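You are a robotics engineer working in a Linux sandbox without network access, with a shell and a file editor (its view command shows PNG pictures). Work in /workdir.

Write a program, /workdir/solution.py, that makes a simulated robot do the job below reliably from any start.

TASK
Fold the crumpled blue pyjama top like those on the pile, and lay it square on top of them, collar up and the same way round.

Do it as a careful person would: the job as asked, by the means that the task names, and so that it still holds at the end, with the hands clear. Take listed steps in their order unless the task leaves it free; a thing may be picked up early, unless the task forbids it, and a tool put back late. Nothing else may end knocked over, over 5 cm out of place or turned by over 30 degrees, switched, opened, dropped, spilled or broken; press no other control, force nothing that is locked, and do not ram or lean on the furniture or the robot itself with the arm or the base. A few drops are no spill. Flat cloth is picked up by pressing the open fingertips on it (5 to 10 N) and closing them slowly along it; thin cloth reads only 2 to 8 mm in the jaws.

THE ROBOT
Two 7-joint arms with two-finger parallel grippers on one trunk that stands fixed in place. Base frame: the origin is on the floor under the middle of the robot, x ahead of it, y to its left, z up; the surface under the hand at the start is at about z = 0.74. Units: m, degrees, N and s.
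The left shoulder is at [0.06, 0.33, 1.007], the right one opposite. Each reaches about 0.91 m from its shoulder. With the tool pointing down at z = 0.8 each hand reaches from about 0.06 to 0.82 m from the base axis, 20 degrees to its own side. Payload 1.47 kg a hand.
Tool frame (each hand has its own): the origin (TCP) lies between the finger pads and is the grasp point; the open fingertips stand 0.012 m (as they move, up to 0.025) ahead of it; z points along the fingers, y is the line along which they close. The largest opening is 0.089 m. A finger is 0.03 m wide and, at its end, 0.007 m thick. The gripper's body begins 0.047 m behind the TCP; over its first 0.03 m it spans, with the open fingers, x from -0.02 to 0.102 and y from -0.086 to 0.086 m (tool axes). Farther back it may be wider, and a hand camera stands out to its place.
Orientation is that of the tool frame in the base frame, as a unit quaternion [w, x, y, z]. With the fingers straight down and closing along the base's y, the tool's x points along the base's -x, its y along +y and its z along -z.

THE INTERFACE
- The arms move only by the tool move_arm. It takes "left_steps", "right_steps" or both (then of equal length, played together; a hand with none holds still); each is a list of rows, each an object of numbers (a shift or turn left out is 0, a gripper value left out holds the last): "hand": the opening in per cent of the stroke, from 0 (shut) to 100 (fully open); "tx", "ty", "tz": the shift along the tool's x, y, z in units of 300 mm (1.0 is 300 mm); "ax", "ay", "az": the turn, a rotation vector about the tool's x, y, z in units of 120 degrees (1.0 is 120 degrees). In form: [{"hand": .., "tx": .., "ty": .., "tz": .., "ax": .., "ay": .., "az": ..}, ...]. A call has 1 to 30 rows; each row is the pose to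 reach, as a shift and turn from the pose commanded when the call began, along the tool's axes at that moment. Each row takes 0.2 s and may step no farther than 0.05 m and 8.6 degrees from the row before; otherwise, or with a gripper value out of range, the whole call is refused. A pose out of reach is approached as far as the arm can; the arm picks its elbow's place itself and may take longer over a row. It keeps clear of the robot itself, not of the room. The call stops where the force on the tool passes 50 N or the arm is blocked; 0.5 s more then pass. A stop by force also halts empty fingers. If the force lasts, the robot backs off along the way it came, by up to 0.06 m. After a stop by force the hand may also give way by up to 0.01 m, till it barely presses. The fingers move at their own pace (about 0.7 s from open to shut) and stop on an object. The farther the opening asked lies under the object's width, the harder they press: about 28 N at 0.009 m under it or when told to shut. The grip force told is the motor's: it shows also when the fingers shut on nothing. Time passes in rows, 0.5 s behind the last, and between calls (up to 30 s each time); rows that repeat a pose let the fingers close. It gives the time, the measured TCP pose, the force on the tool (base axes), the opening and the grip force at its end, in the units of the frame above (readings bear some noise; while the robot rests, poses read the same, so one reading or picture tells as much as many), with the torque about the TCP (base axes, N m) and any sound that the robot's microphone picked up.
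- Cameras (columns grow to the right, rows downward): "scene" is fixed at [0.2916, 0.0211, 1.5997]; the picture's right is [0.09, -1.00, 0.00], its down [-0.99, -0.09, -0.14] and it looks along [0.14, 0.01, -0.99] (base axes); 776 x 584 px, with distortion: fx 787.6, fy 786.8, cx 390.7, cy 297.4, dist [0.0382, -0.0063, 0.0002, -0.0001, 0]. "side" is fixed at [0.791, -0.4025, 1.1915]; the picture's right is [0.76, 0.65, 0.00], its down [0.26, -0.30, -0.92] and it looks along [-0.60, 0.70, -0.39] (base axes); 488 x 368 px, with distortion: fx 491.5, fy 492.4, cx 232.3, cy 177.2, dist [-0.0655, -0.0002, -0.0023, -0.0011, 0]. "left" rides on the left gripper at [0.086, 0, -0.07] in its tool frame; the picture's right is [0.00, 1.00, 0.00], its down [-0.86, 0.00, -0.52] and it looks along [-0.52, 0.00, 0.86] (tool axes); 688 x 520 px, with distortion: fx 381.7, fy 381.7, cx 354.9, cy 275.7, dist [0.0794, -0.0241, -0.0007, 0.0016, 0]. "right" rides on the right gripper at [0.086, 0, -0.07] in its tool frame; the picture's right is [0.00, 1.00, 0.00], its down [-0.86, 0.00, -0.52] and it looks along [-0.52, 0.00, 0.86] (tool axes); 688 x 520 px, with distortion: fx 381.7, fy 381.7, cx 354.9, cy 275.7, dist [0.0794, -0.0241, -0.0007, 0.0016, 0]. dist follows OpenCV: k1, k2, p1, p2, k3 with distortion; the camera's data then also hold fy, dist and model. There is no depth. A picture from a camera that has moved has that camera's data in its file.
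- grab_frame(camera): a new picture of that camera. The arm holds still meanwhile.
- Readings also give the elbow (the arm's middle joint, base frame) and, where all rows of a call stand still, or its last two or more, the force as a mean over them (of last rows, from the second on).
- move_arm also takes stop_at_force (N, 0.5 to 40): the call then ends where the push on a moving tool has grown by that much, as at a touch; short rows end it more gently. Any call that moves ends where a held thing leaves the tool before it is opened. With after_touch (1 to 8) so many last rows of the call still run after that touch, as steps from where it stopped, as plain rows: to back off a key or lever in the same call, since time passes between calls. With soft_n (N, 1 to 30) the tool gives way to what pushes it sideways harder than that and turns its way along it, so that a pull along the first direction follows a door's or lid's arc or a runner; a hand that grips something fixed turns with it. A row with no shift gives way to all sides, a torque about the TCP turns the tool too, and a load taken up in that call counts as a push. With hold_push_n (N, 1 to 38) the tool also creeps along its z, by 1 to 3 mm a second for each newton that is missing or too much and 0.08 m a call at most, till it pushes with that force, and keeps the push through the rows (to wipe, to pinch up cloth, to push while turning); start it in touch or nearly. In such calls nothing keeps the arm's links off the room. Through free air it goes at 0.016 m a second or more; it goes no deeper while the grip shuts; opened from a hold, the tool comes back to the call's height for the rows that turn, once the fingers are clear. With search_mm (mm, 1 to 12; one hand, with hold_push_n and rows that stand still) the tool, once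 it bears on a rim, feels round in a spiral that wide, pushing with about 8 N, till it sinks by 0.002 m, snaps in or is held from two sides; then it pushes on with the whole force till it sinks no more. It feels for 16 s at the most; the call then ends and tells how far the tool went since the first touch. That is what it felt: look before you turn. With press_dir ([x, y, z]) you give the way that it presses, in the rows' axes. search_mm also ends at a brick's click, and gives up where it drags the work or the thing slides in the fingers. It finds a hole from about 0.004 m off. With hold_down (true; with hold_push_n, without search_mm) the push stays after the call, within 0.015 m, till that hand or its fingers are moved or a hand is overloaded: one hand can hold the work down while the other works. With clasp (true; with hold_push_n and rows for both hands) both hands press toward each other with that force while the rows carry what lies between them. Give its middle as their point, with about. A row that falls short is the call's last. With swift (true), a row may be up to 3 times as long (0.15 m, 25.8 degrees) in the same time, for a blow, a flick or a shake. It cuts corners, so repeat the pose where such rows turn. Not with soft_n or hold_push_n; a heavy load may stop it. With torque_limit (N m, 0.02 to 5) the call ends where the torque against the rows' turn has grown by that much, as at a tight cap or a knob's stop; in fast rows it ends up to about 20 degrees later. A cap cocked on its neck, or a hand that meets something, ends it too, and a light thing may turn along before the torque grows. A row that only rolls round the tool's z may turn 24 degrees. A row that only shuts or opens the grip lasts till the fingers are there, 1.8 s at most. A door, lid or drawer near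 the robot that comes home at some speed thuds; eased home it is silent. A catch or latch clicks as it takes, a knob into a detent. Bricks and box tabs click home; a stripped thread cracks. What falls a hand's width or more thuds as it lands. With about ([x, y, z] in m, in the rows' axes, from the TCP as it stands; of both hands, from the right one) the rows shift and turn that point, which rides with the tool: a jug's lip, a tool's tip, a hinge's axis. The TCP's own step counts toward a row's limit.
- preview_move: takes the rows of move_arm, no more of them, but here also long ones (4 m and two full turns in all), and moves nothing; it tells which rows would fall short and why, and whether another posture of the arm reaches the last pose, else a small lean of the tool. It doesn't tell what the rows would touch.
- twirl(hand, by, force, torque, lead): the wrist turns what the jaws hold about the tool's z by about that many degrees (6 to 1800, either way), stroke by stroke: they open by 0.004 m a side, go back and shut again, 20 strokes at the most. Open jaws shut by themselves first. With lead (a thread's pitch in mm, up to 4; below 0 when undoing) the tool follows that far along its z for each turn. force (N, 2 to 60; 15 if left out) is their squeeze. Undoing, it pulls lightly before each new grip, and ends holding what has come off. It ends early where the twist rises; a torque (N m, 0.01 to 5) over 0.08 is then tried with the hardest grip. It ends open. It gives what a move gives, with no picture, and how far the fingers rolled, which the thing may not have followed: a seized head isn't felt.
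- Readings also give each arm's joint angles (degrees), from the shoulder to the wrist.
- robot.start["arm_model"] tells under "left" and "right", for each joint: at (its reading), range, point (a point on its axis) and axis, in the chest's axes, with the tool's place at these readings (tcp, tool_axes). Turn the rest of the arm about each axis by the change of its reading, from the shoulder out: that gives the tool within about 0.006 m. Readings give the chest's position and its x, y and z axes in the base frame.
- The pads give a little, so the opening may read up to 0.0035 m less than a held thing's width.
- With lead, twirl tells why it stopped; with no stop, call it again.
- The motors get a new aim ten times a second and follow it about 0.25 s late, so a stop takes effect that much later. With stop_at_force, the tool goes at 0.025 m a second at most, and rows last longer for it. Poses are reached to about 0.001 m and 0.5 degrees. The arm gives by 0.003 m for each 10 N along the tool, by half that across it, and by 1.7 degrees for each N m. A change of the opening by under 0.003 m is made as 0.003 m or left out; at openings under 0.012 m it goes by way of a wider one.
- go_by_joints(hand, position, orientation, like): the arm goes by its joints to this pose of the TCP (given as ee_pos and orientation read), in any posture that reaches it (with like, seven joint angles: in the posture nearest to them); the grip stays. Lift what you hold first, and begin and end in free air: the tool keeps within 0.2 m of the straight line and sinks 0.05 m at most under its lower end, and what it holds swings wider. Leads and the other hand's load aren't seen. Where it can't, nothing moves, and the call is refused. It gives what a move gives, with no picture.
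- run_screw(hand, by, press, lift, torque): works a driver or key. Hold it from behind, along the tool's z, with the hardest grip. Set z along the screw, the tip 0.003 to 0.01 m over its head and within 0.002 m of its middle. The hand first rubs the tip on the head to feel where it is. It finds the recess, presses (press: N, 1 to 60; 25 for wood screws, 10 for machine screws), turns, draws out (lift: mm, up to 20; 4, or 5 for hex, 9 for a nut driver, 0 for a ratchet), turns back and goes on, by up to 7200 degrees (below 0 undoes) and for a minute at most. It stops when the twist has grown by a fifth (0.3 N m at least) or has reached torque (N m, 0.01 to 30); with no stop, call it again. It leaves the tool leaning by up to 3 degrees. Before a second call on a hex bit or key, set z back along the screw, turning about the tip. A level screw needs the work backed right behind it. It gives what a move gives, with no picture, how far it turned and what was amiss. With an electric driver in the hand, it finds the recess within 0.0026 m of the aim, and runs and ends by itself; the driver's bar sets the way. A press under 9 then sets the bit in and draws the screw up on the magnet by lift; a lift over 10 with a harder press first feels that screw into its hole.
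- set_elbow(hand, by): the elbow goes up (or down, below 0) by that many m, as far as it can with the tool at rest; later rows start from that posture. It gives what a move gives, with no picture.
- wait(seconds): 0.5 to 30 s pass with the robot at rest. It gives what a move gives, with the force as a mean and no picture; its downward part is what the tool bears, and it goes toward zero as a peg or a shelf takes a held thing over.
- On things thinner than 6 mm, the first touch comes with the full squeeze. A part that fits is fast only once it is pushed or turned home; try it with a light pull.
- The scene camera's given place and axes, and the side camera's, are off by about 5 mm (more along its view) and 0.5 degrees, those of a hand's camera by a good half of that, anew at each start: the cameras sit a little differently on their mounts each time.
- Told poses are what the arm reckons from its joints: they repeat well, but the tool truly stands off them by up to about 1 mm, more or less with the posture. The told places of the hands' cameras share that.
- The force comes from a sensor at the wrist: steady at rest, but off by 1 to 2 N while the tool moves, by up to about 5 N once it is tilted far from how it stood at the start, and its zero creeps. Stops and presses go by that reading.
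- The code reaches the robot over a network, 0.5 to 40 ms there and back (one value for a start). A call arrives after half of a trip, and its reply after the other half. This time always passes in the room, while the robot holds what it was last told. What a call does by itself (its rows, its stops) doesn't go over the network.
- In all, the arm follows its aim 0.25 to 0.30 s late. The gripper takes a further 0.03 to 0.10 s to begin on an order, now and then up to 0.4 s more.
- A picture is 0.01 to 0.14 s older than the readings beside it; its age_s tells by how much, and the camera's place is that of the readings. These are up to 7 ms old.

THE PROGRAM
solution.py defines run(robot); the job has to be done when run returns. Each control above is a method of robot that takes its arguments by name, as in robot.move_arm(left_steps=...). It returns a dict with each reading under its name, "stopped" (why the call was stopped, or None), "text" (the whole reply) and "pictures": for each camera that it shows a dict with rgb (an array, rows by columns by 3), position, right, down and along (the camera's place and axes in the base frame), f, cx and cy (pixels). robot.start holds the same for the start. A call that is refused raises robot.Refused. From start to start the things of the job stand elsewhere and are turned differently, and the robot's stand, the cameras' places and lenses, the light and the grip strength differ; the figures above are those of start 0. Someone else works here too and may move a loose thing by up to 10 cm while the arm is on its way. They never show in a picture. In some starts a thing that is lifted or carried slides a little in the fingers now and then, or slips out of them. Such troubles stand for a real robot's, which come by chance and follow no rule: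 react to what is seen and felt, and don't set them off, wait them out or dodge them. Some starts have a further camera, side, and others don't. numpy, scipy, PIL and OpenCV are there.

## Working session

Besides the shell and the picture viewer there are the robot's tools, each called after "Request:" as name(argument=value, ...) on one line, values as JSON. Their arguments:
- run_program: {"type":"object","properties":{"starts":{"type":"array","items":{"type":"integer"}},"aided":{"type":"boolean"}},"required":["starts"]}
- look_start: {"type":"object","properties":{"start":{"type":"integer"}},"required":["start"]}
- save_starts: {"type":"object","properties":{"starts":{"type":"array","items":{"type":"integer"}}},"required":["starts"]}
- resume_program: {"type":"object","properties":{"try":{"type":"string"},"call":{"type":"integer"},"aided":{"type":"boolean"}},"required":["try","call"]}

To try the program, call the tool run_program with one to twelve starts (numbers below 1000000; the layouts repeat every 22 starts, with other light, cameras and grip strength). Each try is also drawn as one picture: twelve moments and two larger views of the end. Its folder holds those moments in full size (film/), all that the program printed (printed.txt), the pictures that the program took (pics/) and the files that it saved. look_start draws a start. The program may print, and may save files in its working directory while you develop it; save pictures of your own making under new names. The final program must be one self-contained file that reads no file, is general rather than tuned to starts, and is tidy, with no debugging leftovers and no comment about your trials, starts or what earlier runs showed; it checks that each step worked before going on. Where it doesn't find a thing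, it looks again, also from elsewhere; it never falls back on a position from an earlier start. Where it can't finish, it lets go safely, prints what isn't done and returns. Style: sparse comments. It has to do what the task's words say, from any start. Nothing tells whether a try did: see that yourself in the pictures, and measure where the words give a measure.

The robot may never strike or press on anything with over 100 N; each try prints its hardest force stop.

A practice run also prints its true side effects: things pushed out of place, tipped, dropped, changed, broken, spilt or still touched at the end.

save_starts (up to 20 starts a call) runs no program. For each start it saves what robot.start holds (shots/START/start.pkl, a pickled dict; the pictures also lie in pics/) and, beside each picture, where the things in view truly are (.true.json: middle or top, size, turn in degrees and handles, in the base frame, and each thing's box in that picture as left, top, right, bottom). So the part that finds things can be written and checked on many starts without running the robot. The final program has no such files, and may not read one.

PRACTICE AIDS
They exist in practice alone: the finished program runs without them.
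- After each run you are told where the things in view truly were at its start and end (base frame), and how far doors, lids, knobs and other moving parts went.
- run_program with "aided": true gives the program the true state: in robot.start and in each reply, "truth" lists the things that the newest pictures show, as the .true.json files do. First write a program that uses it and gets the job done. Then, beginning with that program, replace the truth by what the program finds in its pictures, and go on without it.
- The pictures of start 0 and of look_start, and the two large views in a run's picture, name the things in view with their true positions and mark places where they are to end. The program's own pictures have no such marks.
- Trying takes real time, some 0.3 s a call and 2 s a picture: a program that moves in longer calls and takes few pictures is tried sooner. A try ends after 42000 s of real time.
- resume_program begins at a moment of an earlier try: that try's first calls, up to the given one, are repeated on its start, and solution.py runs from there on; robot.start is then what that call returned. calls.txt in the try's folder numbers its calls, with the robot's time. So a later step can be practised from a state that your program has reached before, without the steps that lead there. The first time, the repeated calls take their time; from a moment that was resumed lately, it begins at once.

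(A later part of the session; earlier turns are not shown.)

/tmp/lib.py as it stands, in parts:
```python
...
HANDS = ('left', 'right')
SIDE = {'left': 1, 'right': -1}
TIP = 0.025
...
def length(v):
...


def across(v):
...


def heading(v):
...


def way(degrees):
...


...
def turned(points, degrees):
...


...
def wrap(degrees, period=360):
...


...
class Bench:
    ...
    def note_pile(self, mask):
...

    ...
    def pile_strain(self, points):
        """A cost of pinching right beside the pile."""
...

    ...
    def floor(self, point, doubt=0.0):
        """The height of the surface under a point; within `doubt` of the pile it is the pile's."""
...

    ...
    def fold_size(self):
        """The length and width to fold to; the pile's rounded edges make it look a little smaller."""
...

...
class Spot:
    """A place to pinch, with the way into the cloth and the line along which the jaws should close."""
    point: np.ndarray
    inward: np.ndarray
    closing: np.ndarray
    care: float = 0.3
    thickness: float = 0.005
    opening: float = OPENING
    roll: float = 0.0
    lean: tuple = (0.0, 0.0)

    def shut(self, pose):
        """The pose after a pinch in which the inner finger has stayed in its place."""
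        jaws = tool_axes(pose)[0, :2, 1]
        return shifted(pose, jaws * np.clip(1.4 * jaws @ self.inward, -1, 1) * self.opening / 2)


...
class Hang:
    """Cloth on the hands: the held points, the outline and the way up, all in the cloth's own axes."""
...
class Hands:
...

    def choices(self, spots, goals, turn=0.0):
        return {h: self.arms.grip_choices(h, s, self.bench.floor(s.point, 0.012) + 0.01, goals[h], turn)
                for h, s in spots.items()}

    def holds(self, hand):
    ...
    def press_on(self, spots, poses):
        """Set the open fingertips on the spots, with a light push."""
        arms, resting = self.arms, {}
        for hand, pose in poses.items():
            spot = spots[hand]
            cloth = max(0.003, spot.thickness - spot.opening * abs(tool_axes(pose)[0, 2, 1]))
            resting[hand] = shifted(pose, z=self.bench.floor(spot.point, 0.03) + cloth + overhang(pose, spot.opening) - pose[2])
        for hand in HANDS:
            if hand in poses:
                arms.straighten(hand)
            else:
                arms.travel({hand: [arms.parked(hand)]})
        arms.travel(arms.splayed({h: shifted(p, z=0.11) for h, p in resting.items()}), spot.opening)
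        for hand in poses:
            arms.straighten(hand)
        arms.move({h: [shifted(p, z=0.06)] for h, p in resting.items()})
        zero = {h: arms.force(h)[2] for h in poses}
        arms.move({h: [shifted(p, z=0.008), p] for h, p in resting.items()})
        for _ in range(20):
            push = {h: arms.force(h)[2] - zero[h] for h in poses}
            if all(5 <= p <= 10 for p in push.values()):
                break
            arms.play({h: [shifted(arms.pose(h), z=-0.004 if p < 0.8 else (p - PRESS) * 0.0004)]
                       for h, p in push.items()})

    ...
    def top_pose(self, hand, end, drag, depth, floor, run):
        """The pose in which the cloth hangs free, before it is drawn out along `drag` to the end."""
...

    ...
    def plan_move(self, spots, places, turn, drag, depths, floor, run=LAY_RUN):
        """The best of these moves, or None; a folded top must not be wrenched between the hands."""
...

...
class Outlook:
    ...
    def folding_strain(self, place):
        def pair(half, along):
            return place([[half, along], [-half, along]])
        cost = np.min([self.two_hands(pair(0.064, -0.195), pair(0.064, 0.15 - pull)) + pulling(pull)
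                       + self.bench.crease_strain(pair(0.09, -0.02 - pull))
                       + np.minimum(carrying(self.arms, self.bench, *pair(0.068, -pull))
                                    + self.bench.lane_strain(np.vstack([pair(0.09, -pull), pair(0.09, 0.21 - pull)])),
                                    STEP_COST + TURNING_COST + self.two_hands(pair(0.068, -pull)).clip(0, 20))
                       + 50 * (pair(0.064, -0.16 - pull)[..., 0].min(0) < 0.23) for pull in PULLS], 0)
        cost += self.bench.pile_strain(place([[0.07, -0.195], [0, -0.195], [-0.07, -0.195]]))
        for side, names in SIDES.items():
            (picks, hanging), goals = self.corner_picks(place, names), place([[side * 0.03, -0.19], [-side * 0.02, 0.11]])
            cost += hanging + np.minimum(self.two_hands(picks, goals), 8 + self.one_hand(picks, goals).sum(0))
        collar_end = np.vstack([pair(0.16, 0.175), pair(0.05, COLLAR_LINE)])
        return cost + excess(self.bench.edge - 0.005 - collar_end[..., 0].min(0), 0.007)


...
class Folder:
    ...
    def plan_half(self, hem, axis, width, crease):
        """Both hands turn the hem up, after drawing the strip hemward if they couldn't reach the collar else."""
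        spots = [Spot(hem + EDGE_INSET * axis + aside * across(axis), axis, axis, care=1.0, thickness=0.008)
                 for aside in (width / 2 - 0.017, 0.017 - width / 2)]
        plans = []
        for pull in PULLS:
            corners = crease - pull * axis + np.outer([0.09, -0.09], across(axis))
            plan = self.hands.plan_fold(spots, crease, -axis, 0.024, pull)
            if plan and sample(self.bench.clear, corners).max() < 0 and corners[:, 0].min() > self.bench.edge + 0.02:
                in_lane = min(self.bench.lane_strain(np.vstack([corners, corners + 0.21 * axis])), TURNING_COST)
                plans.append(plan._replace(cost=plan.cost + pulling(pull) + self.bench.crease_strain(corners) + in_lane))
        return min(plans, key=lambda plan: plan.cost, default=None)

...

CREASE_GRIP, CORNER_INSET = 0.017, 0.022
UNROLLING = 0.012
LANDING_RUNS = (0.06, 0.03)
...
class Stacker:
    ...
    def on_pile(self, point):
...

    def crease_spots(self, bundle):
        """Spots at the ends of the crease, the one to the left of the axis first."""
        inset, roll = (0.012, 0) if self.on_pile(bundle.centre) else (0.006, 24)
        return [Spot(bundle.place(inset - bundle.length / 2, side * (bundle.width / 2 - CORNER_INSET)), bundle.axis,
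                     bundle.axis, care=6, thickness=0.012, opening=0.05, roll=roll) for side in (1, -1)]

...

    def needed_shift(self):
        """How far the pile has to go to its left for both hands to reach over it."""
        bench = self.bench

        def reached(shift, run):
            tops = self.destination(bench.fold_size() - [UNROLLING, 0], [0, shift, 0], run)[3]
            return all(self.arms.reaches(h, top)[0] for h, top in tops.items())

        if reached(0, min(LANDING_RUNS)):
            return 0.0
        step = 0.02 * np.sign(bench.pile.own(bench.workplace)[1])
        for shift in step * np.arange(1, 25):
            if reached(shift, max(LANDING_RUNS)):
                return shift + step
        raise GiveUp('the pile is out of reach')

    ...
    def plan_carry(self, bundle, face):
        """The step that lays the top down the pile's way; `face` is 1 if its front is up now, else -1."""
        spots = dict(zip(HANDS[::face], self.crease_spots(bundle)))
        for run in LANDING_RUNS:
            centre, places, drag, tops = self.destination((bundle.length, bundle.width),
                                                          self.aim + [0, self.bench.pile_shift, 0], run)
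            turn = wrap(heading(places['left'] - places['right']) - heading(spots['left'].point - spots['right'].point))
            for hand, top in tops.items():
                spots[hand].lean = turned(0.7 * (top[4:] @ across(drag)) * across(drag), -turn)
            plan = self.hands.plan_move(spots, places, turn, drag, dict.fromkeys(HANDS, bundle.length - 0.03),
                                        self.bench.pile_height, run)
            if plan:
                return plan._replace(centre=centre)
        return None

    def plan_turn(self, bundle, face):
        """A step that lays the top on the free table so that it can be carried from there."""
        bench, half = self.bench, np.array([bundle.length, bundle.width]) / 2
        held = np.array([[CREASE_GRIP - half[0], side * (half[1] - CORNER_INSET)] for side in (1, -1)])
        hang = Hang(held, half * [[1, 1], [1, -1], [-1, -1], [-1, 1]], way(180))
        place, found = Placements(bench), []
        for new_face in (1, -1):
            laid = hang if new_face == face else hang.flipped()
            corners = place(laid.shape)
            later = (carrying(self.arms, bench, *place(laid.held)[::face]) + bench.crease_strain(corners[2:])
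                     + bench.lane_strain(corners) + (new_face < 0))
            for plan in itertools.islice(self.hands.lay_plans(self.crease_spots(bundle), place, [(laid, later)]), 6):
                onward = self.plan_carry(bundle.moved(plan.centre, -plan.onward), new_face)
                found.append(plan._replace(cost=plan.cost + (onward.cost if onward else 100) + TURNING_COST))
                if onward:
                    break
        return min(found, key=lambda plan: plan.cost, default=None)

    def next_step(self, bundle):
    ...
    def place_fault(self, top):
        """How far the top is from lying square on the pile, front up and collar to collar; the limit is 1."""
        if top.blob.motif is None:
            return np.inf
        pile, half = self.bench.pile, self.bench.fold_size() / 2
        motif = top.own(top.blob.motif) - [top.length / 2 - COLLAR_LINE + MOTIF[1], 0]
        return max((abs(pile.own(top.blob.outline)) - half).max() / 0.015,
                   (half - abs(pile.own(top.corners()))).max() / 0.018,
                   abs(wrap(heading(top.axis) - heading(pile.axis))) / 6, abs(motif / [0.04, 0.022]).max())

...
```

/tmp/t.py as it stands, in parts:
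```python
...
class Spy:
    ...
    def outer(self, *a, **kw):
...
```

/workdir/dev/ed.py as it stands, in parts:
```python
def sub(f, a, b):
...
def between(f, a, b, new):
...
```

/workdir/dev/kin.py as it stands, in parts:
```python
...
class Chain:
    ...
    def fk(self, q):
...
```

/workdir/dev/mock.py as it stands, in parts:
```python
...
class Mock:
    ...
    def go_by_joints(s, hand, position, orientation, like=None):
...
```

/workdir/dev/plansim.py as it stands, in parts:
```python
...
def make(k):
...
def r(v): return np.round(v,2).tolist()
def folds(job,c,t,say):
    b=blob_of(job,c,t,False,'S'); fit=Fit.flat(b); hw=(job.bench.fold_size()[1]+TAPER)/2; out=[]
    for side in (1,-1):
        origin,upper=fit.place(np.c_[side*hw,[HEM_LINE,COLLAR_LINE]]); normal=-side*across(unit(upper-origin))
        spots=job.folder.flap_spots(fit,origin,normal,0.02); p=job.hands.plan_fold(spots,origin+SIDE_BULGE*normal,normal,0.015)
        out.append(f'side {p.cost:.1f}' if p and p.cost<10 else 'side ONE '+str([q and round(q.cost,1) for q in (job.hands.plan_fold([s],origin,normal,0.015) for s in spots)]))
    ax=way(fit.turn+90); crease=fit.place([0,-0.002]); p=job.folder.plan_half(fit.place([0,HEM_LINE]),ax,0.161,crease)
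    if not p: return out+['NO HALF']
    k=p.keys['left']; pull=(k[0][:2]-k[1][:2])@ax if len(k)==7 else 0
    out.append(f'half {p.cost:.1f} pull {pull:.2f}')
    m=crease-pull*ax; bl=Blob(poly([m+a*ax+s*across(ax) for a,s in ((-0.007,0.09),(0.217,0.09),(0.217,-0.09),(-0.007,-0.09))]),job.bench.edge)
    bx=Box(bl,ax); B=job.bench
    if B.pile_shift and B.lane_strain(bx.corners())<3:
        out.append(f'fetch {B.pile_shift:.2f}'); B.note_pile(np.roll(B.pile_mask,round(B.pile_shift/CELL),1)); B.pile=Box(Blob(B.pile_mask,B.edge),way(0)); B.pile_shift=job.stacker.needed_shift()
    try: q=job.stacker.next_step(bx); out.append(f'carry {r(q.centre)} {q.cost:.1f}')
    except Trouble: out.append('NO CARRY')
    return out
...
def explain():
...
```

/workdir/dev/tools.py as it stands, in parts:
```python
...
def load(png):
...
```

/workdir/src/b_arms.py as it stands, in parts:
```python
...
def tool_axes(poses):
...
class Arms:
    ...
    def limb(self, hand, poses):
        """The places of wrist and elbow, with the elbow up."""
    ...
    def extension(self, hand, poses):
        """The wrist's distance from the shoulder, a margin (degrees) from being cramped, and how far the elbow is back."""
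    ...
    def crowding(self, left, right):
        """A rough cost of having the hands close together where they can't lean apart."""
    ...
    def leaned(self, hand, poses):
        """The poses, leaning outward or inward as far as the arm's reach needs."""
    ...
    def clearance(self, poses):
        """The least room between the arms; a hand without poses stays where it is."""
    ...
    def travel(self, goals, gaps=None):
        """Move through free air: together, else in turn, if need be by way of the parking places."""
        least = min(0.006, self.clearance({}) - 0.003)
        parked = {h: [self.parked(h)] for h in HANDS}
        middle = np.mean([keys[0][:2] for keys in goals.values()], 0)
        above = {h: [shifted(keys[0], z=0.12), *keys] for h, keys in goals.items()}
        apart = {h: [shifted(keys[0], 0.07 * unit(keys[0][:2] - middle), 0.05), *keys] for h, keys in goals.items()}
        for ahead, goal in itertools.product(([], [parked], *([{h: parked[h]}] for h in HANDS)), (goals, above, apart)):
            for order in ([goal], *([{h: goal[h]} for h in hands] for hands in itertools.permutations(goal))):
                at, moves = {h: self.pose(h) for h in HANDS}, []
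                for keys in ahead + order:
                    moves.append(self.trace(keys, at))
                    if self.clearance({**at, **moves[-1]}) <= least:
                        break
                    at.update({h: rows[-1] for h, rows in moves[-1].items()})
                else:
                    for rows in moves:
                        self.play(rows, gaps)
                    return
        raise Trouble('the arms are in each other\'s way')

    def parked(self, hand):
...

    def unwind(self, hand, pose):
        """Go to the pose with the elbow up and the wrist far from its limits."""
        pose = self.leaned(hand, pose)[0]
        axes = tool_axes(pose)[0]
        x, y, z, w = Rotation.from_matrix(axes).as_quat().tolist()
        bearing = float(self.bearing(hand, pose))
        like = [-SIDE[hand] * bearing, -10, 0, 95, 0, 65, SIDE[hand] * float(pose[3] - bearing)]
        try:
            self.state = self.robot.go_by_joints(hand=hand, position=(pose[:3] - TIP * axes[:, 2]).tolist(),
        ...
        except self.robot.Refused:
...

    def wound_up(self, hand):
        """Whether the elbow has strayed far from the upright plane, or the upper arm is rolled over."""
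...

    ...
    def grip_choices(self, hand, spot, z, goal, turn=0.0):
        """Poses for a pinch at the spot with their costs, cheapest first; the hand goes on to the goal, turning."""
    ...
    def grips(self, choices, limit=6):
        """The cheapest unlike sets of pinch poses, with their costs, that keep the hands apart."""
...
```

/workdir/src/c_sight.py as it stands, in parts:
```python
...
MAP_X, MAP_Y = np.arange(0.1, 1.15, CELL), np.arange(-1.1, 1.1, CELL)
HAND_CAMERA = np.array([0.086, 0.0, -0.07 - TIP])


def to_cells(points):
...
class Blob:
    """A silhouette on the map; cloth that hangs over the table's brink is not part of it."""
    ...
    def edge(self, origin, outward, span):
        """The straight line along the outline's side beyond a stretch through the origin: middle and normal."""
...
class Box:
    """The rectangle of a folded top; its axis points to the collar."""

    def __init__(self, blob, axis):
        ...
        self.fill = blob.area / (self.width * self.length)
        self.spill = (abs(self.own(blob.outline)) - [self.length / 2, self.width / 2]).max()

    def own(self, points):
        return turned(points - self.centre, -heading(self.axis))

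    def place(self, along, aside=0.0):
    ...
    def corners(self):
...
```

```bash
cd /workdir; sed -n 302,324p runs/017_start53/log.txt | cut -c1-250; python - <<'E'
import sys;sys.path.insert(0,'/workdir/dev')
from plansim import *
job=make(9); A=job.arms
print(A.elbow_room, job.bench.sides, job.bench.pile_shift)
for p in ([0.722,-0.233,1.01,81,56,-12],[0.475,-0.25,0.80,81,32,1],[0.6,-0.24,0.9,81,44,-6]):
    p=np.array([p],float); print(p,[v.round(2) for v in A.limb('left',p)],A.extension('left',p))
E
cat dev/elbows.py | head -30; cat dev/kin.py | head -40
```

```text
PICS placed 268
   shape fault 0.64
ACT cost 12.2  L(0.692,0.021 0 0,0) R(0.568,-0.013 -15 15,18) -> L(0.475,-0.250 81 32,1) R(0.488,-0.378 66 19,24) top L(0.722,-0.233 81 56,-12) R(0.733,-0.344 66 7,22) wrench 17 on -174 keys 5 r6121
   #269 467.1s r6136 move11 L [0.691, 0.02, 0.884] F[0.1, 0.2, 0.0] g50.0 q[26, 52, -2, 52, 5, 72, 23] R [0.559, -0.021, 0.884] F[0.2, 0.3, -0.4] g49.6 q[14, 15, 16, 121, 14, 19, 31] 
   #270 468.9s r6141 move2 L [0.691, 0.022, 0.831] F[0.0, 0.2, 0.0] g50.0 q[27, 56, -3, 54, 3, 68, 24] R [0.562, -0.021, 0.834] F[0.1, 0.1, -0.5] g49.6 q[17, 22, 13, 120, 10, 16, 34] 
   #271 470.1s r6155 move3 L [0.692, 0.021, 0.773] F[-0.5, 0.3, 1.5] g50.0 q[27, 62, -3, 52, 3, 64, 25] R [0.564, -0.02, 0.775] F[-0.2, 0.4, 0.0] g49.6 q[19, 31, 11, 117, 8, 13, 34] 
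   #272 470.8s r6172 move1 L [0.692, 0.021, 0.772] F[-0.6, 0.1, 3.3] g50.0 q[28, 62, -3, 52, 3, 64, 25] R [0.564, -0.02, 0.773] F[-1.4, -0.3, 3.3] g50.0 q[20, 31, 11, 117, 8, 13, 35] 
   #273 471.6s r6189 move1 L [0.692, 0.02, 0.771] F[-1.2, 0.3, 5.1] g50.4 q[28, 63, -3, 52, 3, 64, 25] R [0.564, -0.02, 0.773] F[-2.7, -1.3, 6.0] g50.4 q[20, 31, 11, 117, 8, 13, 35] 
   #274 473.1s r6236 move5 L [0.692, 0.045, 0.774] F[-0.4, -1.0, 3.3] g1.6 q[26, 59, -3, 59, 3, 61, 23] R [0.572, 0.003, 0.773] F[-0.9, -1.8, 7.3] g7.2 q[23, 33, 9, 113, 8, 14, 37] 
   #275 477.9s r6333 move21 L [0.702, -0.227, 1.015] F[0.2, 0.5, 0.1] g1.6 q[62, 59, -37, 51, -8, 27, 142] R [0.729, -0.35, 1.022] F[0.4, 0.3, 0.0] g6.4 q[-18, 39, 15, 56, 12, 80, -74] 
PICS held 277
   #278 480.7s r6408 move7 L [0.463, -0.251, 0.829] F[0.0, 0.0, -0.1] g1.6 q[85, 51, -33, 79, -5, 40, 151] R [0.48, -0.388, 0.828] F[0.1, 0.9, 0.3] g6.4 q[-34, 2, 17, 144, 55, 33, -129] 
PICS before release 280
   #281 483.5s r6456 move6 L [0.402, -0.259, 0.928] F[0.0, 0.1, -0.1] g25.6 q[93, 40, -36, 81, -8, 51, 152] R [0.42, -0.395, 0.928] F[-0.1, 0.5, -0.3] g25.6 q[-40, -23, 14, 149, 45, 54, -120] 
   #282 487.4s r6468 move15 L [0.442, 0.184, 1.122] F[-0.1, 0.2, 0.1] g25.6 q[82, -28, -43, 110, -25, 85, 61] STOP stopped in row 13 (left hand): the arm was blocked (forearm on something outside); the commanded pose is now the measured one
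       ['the left forearm leant on something, up to 89 N', 'hardest press of base, trunk or arm so far: 87 N']
SET DOWN <run_path>.Trouble: stopped in row 13 (left hand): the arm was blocked (forearm on something outside); the commanded pose is now the measured one
   #283 490.8s r6479 move10 L [0.462, -0.07, 1.237] F[0.1, 0.3, -0.2] g88.8 q[89, 9, -40, 72, -16, 80, 50] R [0.46, -0.439, 1.235] F[-0.2, 0.6, -0.4] g88.8 q[-59, -33, 23, 110, 31, 76, -37] 
       ['hardest press of base, trunk or arm so far: 87 N']
FOUND blue top pics 2 z 0.746 area 0.0368 centre [0.584, -0.324] long [0.263]
   truth {'centre': [0.559, -0.323, 0.799], 'corners': [[0.678, -0.391, 0.785], [0.666, -0.226, 0.795], [0.478, -0.24, 0.8], [0.464, -0.394, 0.806]], 'top_z': 0.825, 'own_corners': [[0.683, -0.275, 0.783], [0.613, -0.333, 0.789], [0.526, -0.34, 0.793
FIT n107 motif True err 3.30 worst 0.266 centre [0.487, -0.241] turn 87.7 crease 0 offset 1.000
FIT n107 motif True err 1.73 worst 0.100 centre [0.493, -0.414] turn 97.2 crease 178 offset -0.000
{'left': 0.04, 'right': np.float64(0.6100000000000001)} (-0.9400000000000001, 0.3599999999999999) 0.38
[[  0.722  -0.233   1.01   81.     56.    -12.   ]] [array([[ 0.49, -0.12,  1.12]]), array([[0.25, 0.13, 1.13]])] (array([0.63090511]), array([17.74400597]), array([-0.26842149]))
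[[ 0.475 -0.25   0.8   81.    32.     1.   ]] [array([[ 0.31, -0.18,  1.02]]), array([[0.17, 0.1 , 1.17]])] (array([0.57001647]), array([32.69287543]), array([-0.24832736]))
[[ 0.6  -0.24  0.9  81.   44.   -6.  ]] [array([[ 0.39, -0.15,  1.07]]), array([[0.2 , 0.13, 1.17]])] (array([0.58362383]), array([20.53612137]), array([-0.24380695]))
import sys,re,glob,pickle,ast
sys.path.insert(0,'/workdir/dev')
import numpy as np
from kin import Chain
s=pickle.load(open('/workdir/shots/0/start.pkl','rb'))
ch=Chain(s['arm_model']['left'],np.array(s['chest position']))
if len(sys.argv)<2: print(np.round(s['arm_model']['left']['range']), np.round(ch.fk(np.zeros(7))[2],3), np.round(ch.fk(np.zeros(7))[3],2))
for d in sorted(glob.glob('/workdir/runs/'+(sys.argv[1] if len(sys.argv)>1 else '00[678]')+'*')):
    out=[]
    for l in open(d+'/log.txt'):
        m=re.match(r'   #(\d+) \S+ \S+ (\S+) L (\[.*?\]) F.*? q(\[.*?\])',l)
        if m:
            q=np.radians(ast.literal_eval(m[4])); pts=ch.fk(q)[2]
            out.append((round(pts[3][1]-max(0.33,ast.literal_eval(m[3])[1]),2),round(pts[3][1],2),int(m[1]),m[2],m[3],m[4]))
    out.sort(reverse=True)
    print(d[-11:],out[:2], 'n>0.05:',sum(o[0]>0.05 for o in out),len(out))
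import numpy as np
from scipy.spatial.transform import Rotation as Rot


def spin(axis, angle):
    x, y, z = axis
    K = np.array([[0, -z, y], [z, 0, -x], [-y, x, 0]])
    return np.eye(3) + np.sin(angle) * K + (1 - np.cos(angle)) * K @ K


class Chain:
    def __init__(self, model, chest):
        self.at = np.radians(model['at'])
        self.lo, self.hi = np.radians(model['range']).T
        self.point = np.array(model['point']) + chest
        self.axis = np.array(model['axis'])
        self.axis /= np.linalg.norm(self.axis, axis=1)[:, None]
        self.tcp = np.array(model['tcp']) + chest
        self.R = Rot.from_matrix(np.array(model['tool_axes']).T).as_matrix()

    def fk(self, q):
        R, t = np.eye(3), np.zeros(3)
        pts, axes = np.zeros((7, 3)), np.zeros((7, 3))
        for i in range(7):
            pts[i], axes[i] = R @ self.point[i] + t, R @ self.axis[i]
            S = spin(axes[i], q[i] - self.at[i])
            R, t = S @ R, S @ (t - pts[i]) + pts[i]
        return R @ self.tcp + t, R @ self.R, pts, axes

    def ik(self, p, R, q, rest=None, n=60):
        q = np.array(q, float)
        for _ in range(n):
            p1, R1, pts, axes = self.fk(q)
            e = np.r_[p - p1, 0.3 * Rot.from_matrix(R @ R1.T).as_rotvec()]
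            J = np.r_[np.cross(axes, p - pts).T, 0.3 * axes.T]
            Ji = J.T @ np.linalg.inv(J @ J.T + 4e-4 * np.eye(6))
            dq = Ji @ e
            if rest is not None:
                dq[:] += (np.eye(7) - Ji @ J) @ (np.array([0, 0, 0.3, 0, 0, 0, 0]) * (rest - q))
            q = np.clip(q + dq / max(1, abs(dq).max() / 0.3), self.lo, self.hi)
```

```bash
cd /workdir; cat > dev/elb2.py <<'E'
import sys,re,glob,pickle,ast
sys.path.insert(0,'/workdir/dev')
import numpy as np
from kin import Chain
s=pickle.load(open('/workdir/shots/0/start.pkl','rb'))
ch=Chain(s['arm_model']['left'],np.array(s['chest position']))
print(np.round(s['arm_model']['left']['range']).tolist())
for d in sorted(sum((glob.glob('/workdir/runs/'+g) for g in sys.argv[1].split(',')),[])):
    prev=None; n=0
    for l in open(d+'/log.txt'):
        m=re.match(r'   #(\d+) \S+ \S+ (\S+) L (\[.*?\]) F.*? g(\S+) q(\[.*?\])',l)
        if m:
            q=ast.literal_eval(m[5]); p=ast.literal_eval(m[3]); e=ch.fk(np.radians(q))[2][3][1]
            if e>0.41 and p[1]<0.4 and prev and e>prev[2]+0.02 and n<3: n+=1; print(d[-11:],m[1],m[2],'g',m[4],prev[0],prev[1][:4],'->',p,q[:4],round(e,2))
            prev=(p,q,e)
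E
python dev/elb2.py '015*,016*,017*'; head -30 runs/017_start53/calls.txt | cut -c1-200 | tail -8
```

```text
[[-175.0, 175.0], [-116.0, 118.0], [-175.0, 175.0], [-3.0, 181.0], [-175.0, 175.0], [-95.0, 178.0], [-175.0, 175.0]]
015_start15 96 move11 g 4.7 [0.432, -0.017, 0.769] [4, 32, 39, 118] -> [0.493, 0.155, 0.78] [-50, 45, 59, 124] 0.47
015_start15 115 move9 g 88.7 [0.474, 0.087, 0.886] [43, 19, 3, 110] -> [0.441, 0.287, 1.236] [34, -37, -14, 115] 0.42
015_start15 129 move11 g 88.7 [0.699, 0.027, 0.886] [55, 63, -41, 51] -> [0.434, 0.254, 1.236] [81, -48, -29, 112] 0.52
015_start16 108 move16 g 88.8 [0.871, 0.148, 0.88] [20, 63, -18, 50] -> [0.463, 0.3, 1.234] [42, -36, -21, 113] 0.43
015_start16 118 move18 g 3.2 [0.811, 0.158, 0.771] [15, 63, -9, 59] -> [0.348, 0.197, 1.127] [65, -25, -22, 112] 0.41
015_start16 137 move15 g 4.4 [0.447, 0.154, 0.767] [67, 18, -41, 137] -> [0.391, 0.303, 1.207] [73, -34, -41, 96] 0.47
/015_start2 162 move16 g 25.2 [0.333, -0.296, 0.928] [100, 31, -35, 99] -> [0.46, 0.35, 1.184] [78, -28, -56, 91] 0.45
015_start20 128 move6 g 23.2 [0.42, 0.217, 0.779] [-57, 6, 70, 155] -> [0.368, 0.247, 0.878] [-126, 37, 135, 160] 0.47
015_start20 168 move6 g 23.2 [0.366, 0.235, 0.777] [54, -8, -42, 165] -> [0.31, 0.241, 0.877] [51, -41, -31, 163] 0.47
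015_start20 415 move6 g 22.8 [0.384, 0.21, 0.778] [60, -3, -42, 160] -> [0.325, 0.217, 0.878] [54, -40, -31, 164] 0.47
/015_start4 75 move13 g 88.4 [0.401, -0.235, 0.881] [67, 53, -8, 51] -> [0.41, 0.183, 1.234] [63, -37, -17, 112] 0.46
/015_start4 85 move13 g 2.0 [0.615, 0.218, 0.772] [31, 35, -22, 105] -> [0.334, 0.223, 1.128] [40, -35, -12, 121] 0.42
/015_start4 95 move12 g 88.7 [0.79, 0.271, 0.879] [16, 55, -24, 53] -> [0.409, 0.154, 1.234] [51, -32, -8, 111] 0.42
016_start12 123 move13 g 4.5 [0.85, -0.022, 1.085] [4, 57, 36, 51] -> [0.697, 0.186, 0.836] [-32, 45, 43, 102] 0.42
016_start16 74 move14 g 88.8 [0.876, 0.136, 0.878] [17, 62, -10, 51] -> [0.458, 0.237, 1.236] [45, -33, -17, 111] 0.42
016_start16 83 move18 g 2.8 [0.475, -0.046, 0.768] [53, 33, -12, 106] -> [0.299, 0.156, 1.227] [64, -29, -17, 99] 0.42
016_start16 190 move15 g 26.0 [0.416, -0.229, 0.931] [100, 30, -44, 103] -> [0.46, 0.35, 1.184] [96, -43, -56, 89] 0.5
016_start20 107 move16 g 4.6 [0.301, -0.025, 0.768] [48, 13, 7, 137] -> [0.309, 0.166, 1.205] [53, -29, -12, 103] 0.41
016_start20 141 go_b0 g 33.8 [0.353, 0.208, 0.877] [46, -24, -24, 154] -> [0.352, 0.208, 0.876] [79, -38, -55, 152] 0.49
016_start20 150 move12 g 3.4 [0.371, 0.207, 0.767] [111, -15, -96, 155] -> [0.464, 0.211, 0.78] [149, -53, -126, 96] 0.42
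016_start21 196 move9 g 88.8 [0.443, -0.009, 1.236] [70, -5, -17, 87] -> [0.458, 0.349, 1.185] [65, -21, -50, 92] 0.41
016_start21 253 move16 g 25.1 [0.355, -0.299, 0.929] [86, 29, -23, 98] -> [0.458, 0.349, 1.186] [75, -26, -55, 91] 0.44
/016_start3 42 move12 g 88.8 [0.31, -0.232, 0.881] [73, 49, 3, 59] -> [0.38, 0.16, 1.241] [57, -33, -11, 108] 0.43
/016_start3 83 move16 g 88.8 [0.196, -0.014, 0.881] [61, -9, 15, 142] -> [0.383, 0.219, 1.239] [44, -36, -9, 109] 0.43
/016_start3 156 move6 g 25.6 [0.258, 0.046, 0.785] [42, -4, 12, 160] -> [0.257, 0.077, 0.885] [55, -30, 1, 162] 0.41
/016_start4 41 move13 g 88.4 [0.399, -0.237, 0.882] [68, 54, 0, 50] -> [0.412, 0.184, 1.234] [56, -36, -14, 113] 0.45
/016_start4 119 move9 g 88.7 [0.449, 0.094, 0.884] [61, 21, -16, 108] -> [0.435, 0.244, 1.236] [58, -39, -22, 113] 0.46
/016_start4 275 move6 g 23.1 [0.413, 0.256, 0.775] [36, 0, -25, 158] -> [0.353, 0.257, 0.875] [37, -35, -23, 164] 0.42
017_start45 157 move21 g 1.9 [0.627, 0.135, 0.772] [8, 56, 13, 64] -> [0.634, 0.39, 0.796] [-27, 64, 19, 53] 0.44
017_start45 187 move13 g 25.9 [0.378, -0.011, 0.93] [59, -7, -7, 137] -> [0.46, 0.35, 1.187] [76, -26, -56, 90] 0.44
017_start51 94 move15 g 88.4 [0.87, 0.252, 0.88] [16, 61, -23, 51] -> [0.472, 0.343, 1.236] [38, -36, -24, 112] 0.43
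017_start51 334 move13 g 88.9 [0.438, -0.119, 0.883] [56, 39, 5, 77] -> [0.464, 0.304, 1.236] [41, -35, -21, 112] 0.43
017_start53 282 move15 g 25.6 [0.402, -0.259, 0.928] [93, 40, -36, 81] -> [0.442, 0.184, 1.122] [82, -28, -43, 110] 0.44
017_start53 286 move10 g 88.8 [0.462, -0.07, 1.237] [89, 9, -40, 72] -> [0.457, 0.27, 1.191] [79, -26, -48, 94] 0.43
017_start53 290 move10 g 88.8 [0.462, -0.071, 1.236] [83, 9, -34, 72] -> [0.461, 0.274, 1.194] [79, -27, -48, 94] 0.44
23 42.4 s move_arm
24 43.5 s move_arm
25 47.3 s move_arm
26 47.3 s grab_frame
27 47.3 s grab_frame
28 52.9 s move_arm
29 55.6 s move_arm
30 57.4 s move_arm
```

```bash
cd /workdir; cat > /tmp/e1.py <<'E'
import sys; sys.path.insert(0,'/workdir/dev')
from ed import *
f='b_arms.py'
sub(f,'''        least = min(0.006, self.clearance({}) - 0.003)
''','''        for hand, keys in goals.items():
            if self.elbow_room[hand] < 0.2 and self.swings_out(hand, keys[0]):
                self.by_joints(hand, self.parked(hand))
        least = min(0.006, self.clearance({}) - 0.003)
''')
between(f,"    def unwind(self, hand, pose):","    def wound_up(",'''    def swings_out(self, hand, goal):
        """Whether a straight move to the goal may turn the elbow out to the side."""
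        outward = SIDE[hand] * (self.bearing(hand, goal) - self.bearing(hand, self.pose(hand)))
        rolled = abs(self.state[hand + '_joint angles'][2])
        return outward + rolled > 25 and self.extension(hand, np.array([goal]))[2][0] > -0.08

    def by_joints(self, hand, pose):
        """Whether the arm has gone to the pose with the elbow up and the wrist far from its limits."""
        pose = self.leaned(hand, pose)[0]
        axes = tool_axes(pose)[0]
        x, y, z, w = Rotation.from_matrix(axes).as_quat().tolist()
        bearing = float(self.bearing(hand, pose))
        like = [-SIDE[hand] * bearing, -10, 0, 95, 0, 65, SIDE[hand] * float(pose[3] - bearing)]
        try:
            self.state = self.robot.go_by_joints(hand=hand, position=(pose[:3] - TIP * axes[:, 2]).tolist(),
                                                 orientation=[w, x, y, z], like=like)
        except self.robot.Refused:
            return False
        return True

    def unwind(self, hand, pose):
        if not self.by_joints(hand, pose):
            self.travel({hand: [pose]})

''')
f='c_sight.py'
sub(f,'''    """The rectangle of a folded top; its axis points to the collar."""
''','''    """The rectangle of a folded top; its axis points to the collar, and its grips lie at the other end's corners."""
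''')
sub(f,'''        self.spill = (abs(self.own(blob.outline)) - [self.length / 2, self.width / 2]).max()
''','''        self.spill = (abs(self.own(blob.outline)) - [self.length / 2, self.width / 2]).max()
        sideways = np.outer([1, -1], across(axis))
        inside = [blob.edge(self.place(0.04 - self.length / 2), out, 0.03)[0] - CORNER_INSET * out for out in sideways]
        self.grips = self.own(np.array([blob.edge(point, -axis, 0.02)[0] for point in inside]))
''')
sub(f,"HAND_CAMERA = np.array([0.086, 0.0, -0.07 - TIP])\n","HAND_CAMERA = np.array([0.086, 0.0, -0.07 - TIP])\nCORNER_INSET = 0.021\n")
f='f_hands.py'
sub(f,"    lean: tuple = (0.0, 0.0)\n","    lean: tuple = (0.0, 0.0)\n    on_pile: bool = False\n")
sub(f,'''    def choices(self, spots, goals, turn=0.0):
        return {h: self.arms.grip_choices(h, s, self.bench.floor(s.point, 0.012) + 0.01, goals[h], turn)
                for h, s in spots.items()}
''','''    def floor(self, spot, doubt):
        return self.bench.pile_height if spot.on_pile else self.bench.floor(spot.point, doubt)

    def choices(self, spots, goals, turn=0.0):
        return {h: self.arms.grip_choices(h, s, self.floor(s, 0.012) + 0.01, goals[h], turn) for h, s in spots.items()}
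''')
sub(f,"z=self.bench.floor(spot.point, 0.03) + cloth","z=self.floor(spot, 0.03) + cloth")
f='i_stack.py'
sub(f,"CREASE_GRIP, CORNER_INSET = 0.017, 0.022\n","CREASE_GRIP = 0.021\n")
between(f,"        inset, roll = (0.012, 0) if","    def needed_shift",'''        on_pile = self.on_pile(bundle.centre)
        inset, roll = (0.012, 0) if on_pile else (0.006, 24)
        return [Spot(bundle.place(along + inset, aside), bundle.axis, bundle.axis, care=6, thickness=0.012,
                     opening=0.05, roll=roll, on_pile=on_pile) for along, aside in bundle.grips]

    def destination(self, grips, depth, aim, run):
        """The top's middle, the places of both hands, the way they draw, and their poses where the top hangs."""
        pile = self.bench.pile
        centre, axis = pile.place(*aim[:2]), turned(pile.axis, aim[2])
        places = dict(zip(HANDS, centre + turned(grips + [CREASE_GRIP - UNROLLING / 2, 0], heading(axis))))
        tops = {h: self.hands.top_pose(h, np.r_[place, 0, heading(axis) + 90 * SIDE[h], 0, 0], -axis,
                                       depth, self.bench.pile_height, run) for h, place in places.items()}
        return centre, places, -axis, tops

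''')
sub(f,'''        bench = self.bench

        def reached(shift, run):
            tops = self.destination(bench.fold_size() - [UNROLLING, 0], [0, shift, 0], run)[3]
''','''        bench = self.bench
        size = bench.fold_size() - [UNROLLING, 2 * CORNER_INSET]

        def reached(shift, run):
            tops = self.destination(size / 2 * [[-1, 1], [-1, -1]], size[0] - 0.03, [0, shift, 0], run)[3]
''')
sub(f,'''        for run in LANDING_RUNS:
            centre, places, drag, tops = self.destination((bundle.length, bundle.width),
                                                          self.aim + [0, self.bench.pile_shift, 0], run)
''','''        grips, depth = bundle.grips[::face] * [1, face], bundle.length - 0.03
        for run in LANDING_RUNS:
            centre, places, drag, tops = self.destination(grips, depth, self.aim + [0, self.bench.pile_shift, 0], run)
''')
sub(f,'''            plan = self.hands.plan_move(spots, places, turn, drag, dict.fromkeys(HANDS, bundle.length - 0.03),
                                        self.bench.pile_height, run)
''','''            plan = self.hands.plan_move(spots, places, turn, drag, dict.fromkeys(HANDS, depth), self.bench.pile_height, run)
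''')
sub(f,'''        held = np.array([[CREASE_GRIP - half[0], side * (half[1] - CORNER_INSET)] for side in (1, -1)])
        hang = Hang(held, half''','''        hang = Hang(bundle.grips + [CREASE_GRIP, 0], half''')
sub(f,"- half).max() / 0.015,","- half).max() / 0.0175,")
f='h_fold.py'
sub(f,"care=1.0, thickness=0.008","care=2.0, thickness=0.008")
f='g_spread.py'
sub(f,'''        cost += self.bench.pile_strain(place([[0.07, -0.195], [0, -0.195], [-0.07, -0.195]]))
''','''        cost += self.bench.pile_strain(place([[0.07, -0.195], [0, -0.195], [-0.07, -0.195]]))
        cost += 0.25 * np.minimum(*(self.arms.crowding(*pair(half, -0.195)) for half in (0.064, -0.064)))
''')
E
python /tmp/e1.py; ./build.sh /tmp/lib.py; python - <<'E'
import re
s=open('/workdir/dev/plansim.py').read()
s=s.replace("out.append(f'half {p.cost:.1f} pull {pull:.2f}')","off=lambda p: max(abs(wrap(q[3]-heading(ax)-90,180)) for q in p.poses.values())\n    out.append(f'half {p.cost:.0f}/{off(p):.0f} pull {pull:.2f}')")
s=s.replace("out.append(f'carry {r(q.centre)} {q.cost:.1f}')","out.append(f\"{'carry' if length(q.centre-B.pile.centre)<0.03 else 'TURN'} {q.cost:.0f}/{off(q):.0f}\")")
s=s.replace("f'side {p.cost:.1f}'","f's{p.cost:.0f}'")
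open('/workdir/dev/plansim.py','w').write(s)
E
(timeout 560 python dev/plansim.py 0,1,2,3,4,5,7,9 > /tmp/p1.txt 2>&1 &  timeout 560 python dev/plansim.py 11,12,14,15,16,19,20,21 > /tmp/p2.txt 2>&1; wait); cat /tmp/p1.txt /tmp/p2.txt
```

```text
L0 f0 C[0.6, 0.06]@-20 -40-> Hdn[0.51, 0.04]@20 | s1 s0 half 3/15 pull 0.00 TURN 13/0
L0 f1 C[0.6, 0.06]@-20 -40-> Hfu[0.51, 0.04]@20 -43-> Sdn[0.54, 0.05]@90 | s1 s1 half 4/30 pull 0.00 carry 4/0
L1 f0 C[0.59, 0.3]@-0 -56-> Hfu[0.57, 0.26]@160 -60-> Sdn[0.54, 0.29]@90 | s1 s1 half 6/30 pull 0.12 carry 6/15
L1 f1 C[0.59, 0.3]@-0 -56-> Hdn[0.57, 0.26]@160 | side ONE [np.float64(0.1), np.float64(0.1)] s1 half 5/30 pull 0.00 carry 2/0
L2 f0 C[0.59, 0.04]@-10 -42-> Hdn[0.56, 0.12]@-20 | s0 side ONE [np.float64(0.0), np.float64(0.0)] half 2/0 pull 0.00 TURN 11/0
L2 f1 C[0.59, 0.04]@-10 -42-> Hfu[0.56, 0.12]@-20 -44-> Sdn[0.54, -0.03]@-100 | s1 s1 half 11/45 pull 0.00 carry 4/0
L3 f0 C[0.58, 0.02]@-20 -37-> Hfu[0.51, 0.02]@130 -40-> Sdn[0.48, 0.04]@110 | s1 s1 half 6/30 pull 0.00 carry 4/0
L3 f1 C[0.58, 0.02]@-20 -37-> Hdn[0.51, 0.02]@130 | s1 s0 half 8/45 pull 0.00 carry 4/0
L4 f0 C[0.62, 0.04]@-0 -52-> Hfu[0.57, 0.2]@160 -56-> Sdn[0.56, 0.11]@90 | s1 s1 half 2/0 pull 0.00 carry 3/0
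L4 f1 C[0.62, 0.04]@-0 -52-> Hdn[0.57, 0.2]@160 | side ONE [np.float64(0.0), np.float64(0.1)] s1 half 5/30 pull 0.00 carry 3/0
L5 f0 C[0.62, 0.08]@-0 -53-> Hfu[0.57, 0.22]@160 -56-> Sdn[0.56, 0.11]@90 | s1 s1 half 2/0 pull 0.00 carry 3/0
L5 f1 C[0.62, 0.08]@-0 -53-> Hdn[0.57, 0.22]@160 | side ONE [np.float64(0.0), np.float64(0.1)] s1 half 5/30 pull 0.00 carry 3/0
L7 f0 C[0.66, 0.14]@-0 -62-> Hfu[0.62, 0.2]@150 -64-> Sdn[0.58, 0.25]@80 | s2 s0 half 5/15 pull 0.12 carry 7/15
L7 f1 C[0.66, 0.14]@-0 -62-> Hdn[0.62, 0.2]@150 | side ONE [np.float64(0.1), np.float64(0.8)] s1 half 11/60 pull 0.00 carry 3/0
L9 f0 C[0.66, -0.08]@10 -70-> Hfu[0.62, -0.16]@-160 -72-> Sdn[0.58, -0.11]@-80 | s1 s2 half 7/0 pull 0.18 TURN 17/0
L9 f1 C[0.66, -0.08]@10 -70-> Hdn[0.62, -0.16]@-160 | s1 side ONE [np.float64(0.0), np.float64(0.8)] half 19/60 pull 0.00 TURN 10/0
L11 f0 C[0.64, 0.3]@-0 -68-> Hfu[0.6, 0.26]@160 -66-> Sdn[0.58, 0.31]@80 | s2 s0 half 10/30 pull 0.18 carry 6/15
L11 f1 C[0.64, 0.3]@-0 -68-> Hdn[0.6, 0.26]@160 | side ONE [np.float64(0.1), np.float64(0.4)] s3 half 13/45 pull 0.00 carry 2/0
L12 f0 C[0.73, 0.28]@-0 -140-> Hfu[0.69, 0.26]@150 -126-> Sdn[0.63, 0.21]@90 | s5 s1 half 13/60 pull 0.06 carry 5/15
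L12 f1 C[0.73, 0.28]@-0 -140-> Hdn[0.69, 0.26]@150 -130-> Sfu[0.66, 0.25]@80 -127-> Sdn[0.61, 0.26]@90 -108-> Sdn[0.66, 0.22]@90 | s8 s1 half 14/60 pull 0.12 TURN 22/46
L14 f0 C[0.64, 0.26]@-0 -63-> Hfu[0.6, 0.22]@160 -65-> Sdn[0.58, 0.27]@80 | s1 s0 half 6/15 pull 0.12 carry 8/15
L14 f1 C[0.64, 0.26]@-0 -63-> Hdn[0.6, 0.22]@160 | side ONE [np.float64(0.0), np.float64(0.4)] s2 half 10/45 pull 0.00 carry 2/0
L15 f0 C[0.62, 0.0]@-0 -53-> Hdn[0.58, -0.1]@10 | s7 s1 half 3/15 pull 0.00 fetch 0.08 TURN 14/0
L15 f1 C[0.62, 0.0]@-0 -53-> Hfu[0.58, -0.1]@10 -56-> Sdn[0.56, 0.11]@90 | s1 s1 half 2/0 pull 0.00 fetch 0.08 carry 10/30
L16 f0 C[0.64, 0.02]@-0 -64-> Hfu[0.62, 0.16]@160 -66-> Sdn[0.58, 0.17]@80 | s2 s1 half 4/0 pull 0.00 fetch 0.08 carry 4/0
L16 f1 C[0.64, 0.02]@-0 -64-> Hdn[0.62, 0.16]@160 | side ONE [np.float64(0.0), np.float64(0.8)] s1 half 17/60 pull 0.00 fetch 0.08 carry 3/0
L19 f0 C[0.6, 0.1]@-10 -44-> Hfu[0.59, 0.2]@150 -47-> Sdn[0.54, 0.1]@100 | s1 s1 half 3/15 pull 0.00 carry 3/0
L19 f1 C[0.6, 0.1]@-10 -44-> Hdn[0.59, 0.2]@150 | side ONE [np.float64(0.1), np.float64(0.4)] s1 half 7/45 pull 0.00 carry 3/0
L20 f0 C[0.6, -0.02]@20 -39-> Hdn[0.51, -0.0]@-30 | s0 s2 half 2/0 pull 0.00 fetch 0.10 TURN 11/0
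L20 f1 C[0.6, -0.02]@20 -39-> Hfu[0.51, -0.0]@-30 -43-> Sdn[0.52, -0.03]@-100 | s1 s1 half 8/30 pull 0.00 fetch 0.10 carry 4/0
L21 f0 C[0.62, -0.04]@10 -52-> Hdn[0.6, -0.14]@10 | s9 s1 half 8/0 pull 0.00 TURN 13/0
L21 f1 C[0.62, -0.04]@10 -52-> Hfu[0.6, -0.14]@10 -58-> Sdn[0.56, 0.03]@100 | s1 s1 half 9/30 pull 0.00 fetch 0.28 carry 5/15
```

```bash
cd /workdir; grep -n "BOX\|FOUND\|out of reach\|place fault" runs/017_start45/log.txt | tail -22 | cut -c1-170; ls runs/017_start45/*.npz | tail -30 | xargs -n1 basename | tr '\n' ' '; cat dev/t_relay.py
```

```text
83:FOUND blue top pics 2 z 0.746 area 0.1323 centre [0.584, 0.227] long [0.495]
108:FOUND blue top pics 4 z 0.746 area 0.1203 centre [0.601, 0.299] long [0.488]
132:FOUND blue top pics 2 z 0.746 area 0.1394 centre [0.574, 0.327] long [0.493]
153:FOUND blue top pics 2 z 0.748 area 0.1035 centre [0.619, 0.324] long [0.448]
167:FOUND blue top pics 2 z 0.748 area 0.0658 centre [0.572, 0.325] long [0.443]
170:BOX centre [0.573, 0.322] axis 88.2 w 0.160 l 0.428 fill 0.96 spill 0.007
187:FOUND blue top pics 2 z 0.754 area 0.0344 centre [0.559, 0.32] long [0.255]
189:BOX centre [0.558, 0.325] axis 90.0 w 0.165 l 0.219 fill 0.96 spill 0.006
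195:FOUND pile pics 2 z 0.780 area 0.0345 centre [0.546, -0.063] long [0.248]
196:BOX centre [0.549, -0.064] axis 2.6 w 0.172 l 0.210 fill 0.95 spill 0.003
218:FOUND blue top pics 2 z 0.792 area 0.0366 centre [0.528, -0.071] long [0.26]
220:BOX centre [0.532, -0.071] axis -0.1 w 0.179 l 0.218 fill 0.94 spill 0.007
223:   place fault 1.32 off [-0.017, -0.006] -2.7 out [0.02, 0.009] in [0.023, 0.012] motif [0.012, 0.009]
225:SET DOWN <run_path>.Trouble: the folded top is out of reach
227:FOUND blue top pics 2 z 0.746 area 0.0388 centre [0.535, -0.072] long [0.282]
246:FOUND blue top pics 2 z 0.746 area 0.0572 centre [0.51, 0.271] long [0.438]
267:FOUND blue top pics 2 z 0.746 area 0.0746 centre [0.618, 0.343] long [0.449]
284:FOUND blue top pics 2 z 0.746 area 0.0664 centre [0.548, 0.274] long [0.469]
306:FOUND blue top pics 2 z 0.746 area 0.0811 centre [0.637, 0.333] long [0.464]
331:FOUND blue top pics 2 z 0.746 area 0.1076 centre [0.594, 0.346] long [0.454]
352:FOUND blue top pics 4 z 0.746 area 0.0772 centre [0.672, 0.368] long [0.469]
376:FOUND blue top pics 4 z 0.746 area 0.0944 centre [0.607, 0.329] long [0.474]
m01.npz m02.npz m03.npz m05.npz m07.npz m09.npz m11.npz m13.npz m15.npz m17.npz m19.npz m21.npz m22.npz m24.npz m25.npz m27.npz m29.npz m31.npz m33.npz m35.npz m37.npz m39.npz import sys; sys.path.insert(0,'/workdir/dev')
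from plansim import *
if os.environ.get('WHY'): explain()
for k in map(int,sys.argv[1].split(',')):
    job=make(k); B=job.bench
    if B.pile_shift:
        B.note_pile(np.roll(B.pile_mask,round(B.pile_shift/CELL),1)); B.pile=Box(Blob(B.pile_mask,B.edge),way(0)); B.pile_shift=job.stacker.needed_shift()
    c=B.pile.centre+[-0.004,0.006]; ax=way(2)
    bl=Blob(poly([c+a*ax+s*across(ax) for a,s in ((-0.118,0.093),(0.118,0.093),(0.118,-0.093),(-0.118,-0.093))]),B.edge); bl.motif=c
    try:
        q=job.stacker.next_step(Box(bl,ax)); print(k,r(q.centre),round(q.cost,1),{h:r(p) for h,p in q.poses.items()},round(wrench(q)))
    except Trouble as e: print(k,e)
```

```bash
cd /workdir; cat > dev/t_relay2.py <<'E'
import sys,re,glob; sys.path.insert(0,'/workdir/dev')
from plansim import *
if os.environ.get('WHY'): explain()
ims=[]
for d in sorted(sum((glob.glob('/workdir/runs/'+g) for g in sys.argv[1].split(',')),[])):
    k=int(d.split('start')[1])%22; L=open(d+'/log.txt').read().split('\n'); n=0; pile=None
    for i,l in enumerate(L):
        if l.startswith(('FOUND','ACT','SURVEY')): n+=1
        if l.startswith('FOUND pile'): pile=n
        if l.startswith('BOX') and any(x.startswith('   shape fault') for x in L[i+1:i+3]) and L[i-1].startswith('   truth'):
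            job=make(k); B=job.bench
            B.note_pile(np.load(f'{d}/m{pile:02d}.npz')['mask']); B.pile=Box(Blob(B.pile_mask,B.edge),way(0)); B.pile_shift=job.stacker.needed_shift()
            bl=Blob(np.load(f'{d}/m{n:02d}.npz')['mask'],B.edge); bx=Box(bl,way(float(l.split('axis')[1].split()[0])))
            on=job.stacker.on_pile(bx.centre)
            if not on: continue
            bl.motif=bx.centre
            try:
                q=job.stacker.next_step(bx); res=f"{r(q.centre)} {q.cost:.1f} "+str({h[0]:np.round(p[3:]).tolist() for h,p in q.poses.items()})
            except Trouble as e: res=str(e)
            print(d[-11:],n,'pile',r(B.pile.centre),'size',round(bx.length,3),round(bx.width,3),'grips',np.round(bx.grips+[bx.length/2,0],3).tolist(),res,flush=True)
E
timeout 500 python dev/t_relay2.py '017*,016*'
```

```text
016_start16 25 pile [0.59, -0.28] size 0.218 0.188 grips [[-0.001, 0.067], [0.002, -0.065]] [0.59, -0.28] 1.7 {'l': [-87.0, 1.0, -25.0], 'r': [-87.0, -1.0, 15.0]}
016_start20 27 pile [0.44, -0.41] size 0.241 0.184 grips [[0.005, 0.07], [0.001, -0.065]] [0.44, -0.41] 1.2 {'l': [-82.0, 4.0, -25.0], 'r': [-82.0, -1.0, 10.0]}
016_start21 31 pile [0.53, -0.35] size 0.223 0.188 grips [[0.002, 0.063], [0.004, -0.062]] [0.53, -0.35] 1.6 {'l': [-82.0, 4.0, -25.0], 'r': [-82.0, -2.0, 15.0]}
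/016_start3 22 pile [0.41, -0.36] size 0.245 0.187 grips [[0.003, 0.061], [0.001, -0.062]] [0.41, -0.36] 1.3 {'l': [-87.0, 1.0, -25.0], 'r': [-87.0, -1.0, 15.0]}
/016_start3 38 pile [0.4, -0.36] size 0.239 0.17 grips [[0.008, 0.066], [-0.005, -0.061]] [0.4, -0.36] 1.4 {'l': [-89.0, 0.0, -25.0], 'r': [-89.0, -0.0, 15.0]}
/016_start4 24 pile [0.55, -0.32] size 0.228 0.194 grips [[0.01, 0.068], [-0.007, -0.077]] [0.55, -0.32] 1.2 {'l': [-86.0, 1.0, -20.0], 'r': [-86.0, -1.0, 10.0]}
017_start44 20 pile [0.45, -0.32] size 0.241 0.173 grips [[0.015, 0.055], [-0.007, -0.056]] [0.45, -0.32] 1.9 {'l': [-86.0, 2.0, -25.0], 'r': [-86.0, -2.0, 20.0]}
017_start45 24 pile [0.55, -0.06] size 0.218 0.179 grips [[-0.006, 0.065], [0.006, -0.066]] [0.55, -0.06] 2.2 {'l': [-90.0, -0.0, -20.0], 'r': [-90.0, 0.0, 20.0]}
017_start55 26 pile [0.6, -0.07] size 0.246 0.185 grips [[0.002, 0.068], [-0.001, -0.073]] [0.6, -0.07] 2.1 {'l': [-87.0, 1.0, -20.0], 'r': [-87.0, -1.0, 15.0]}
```

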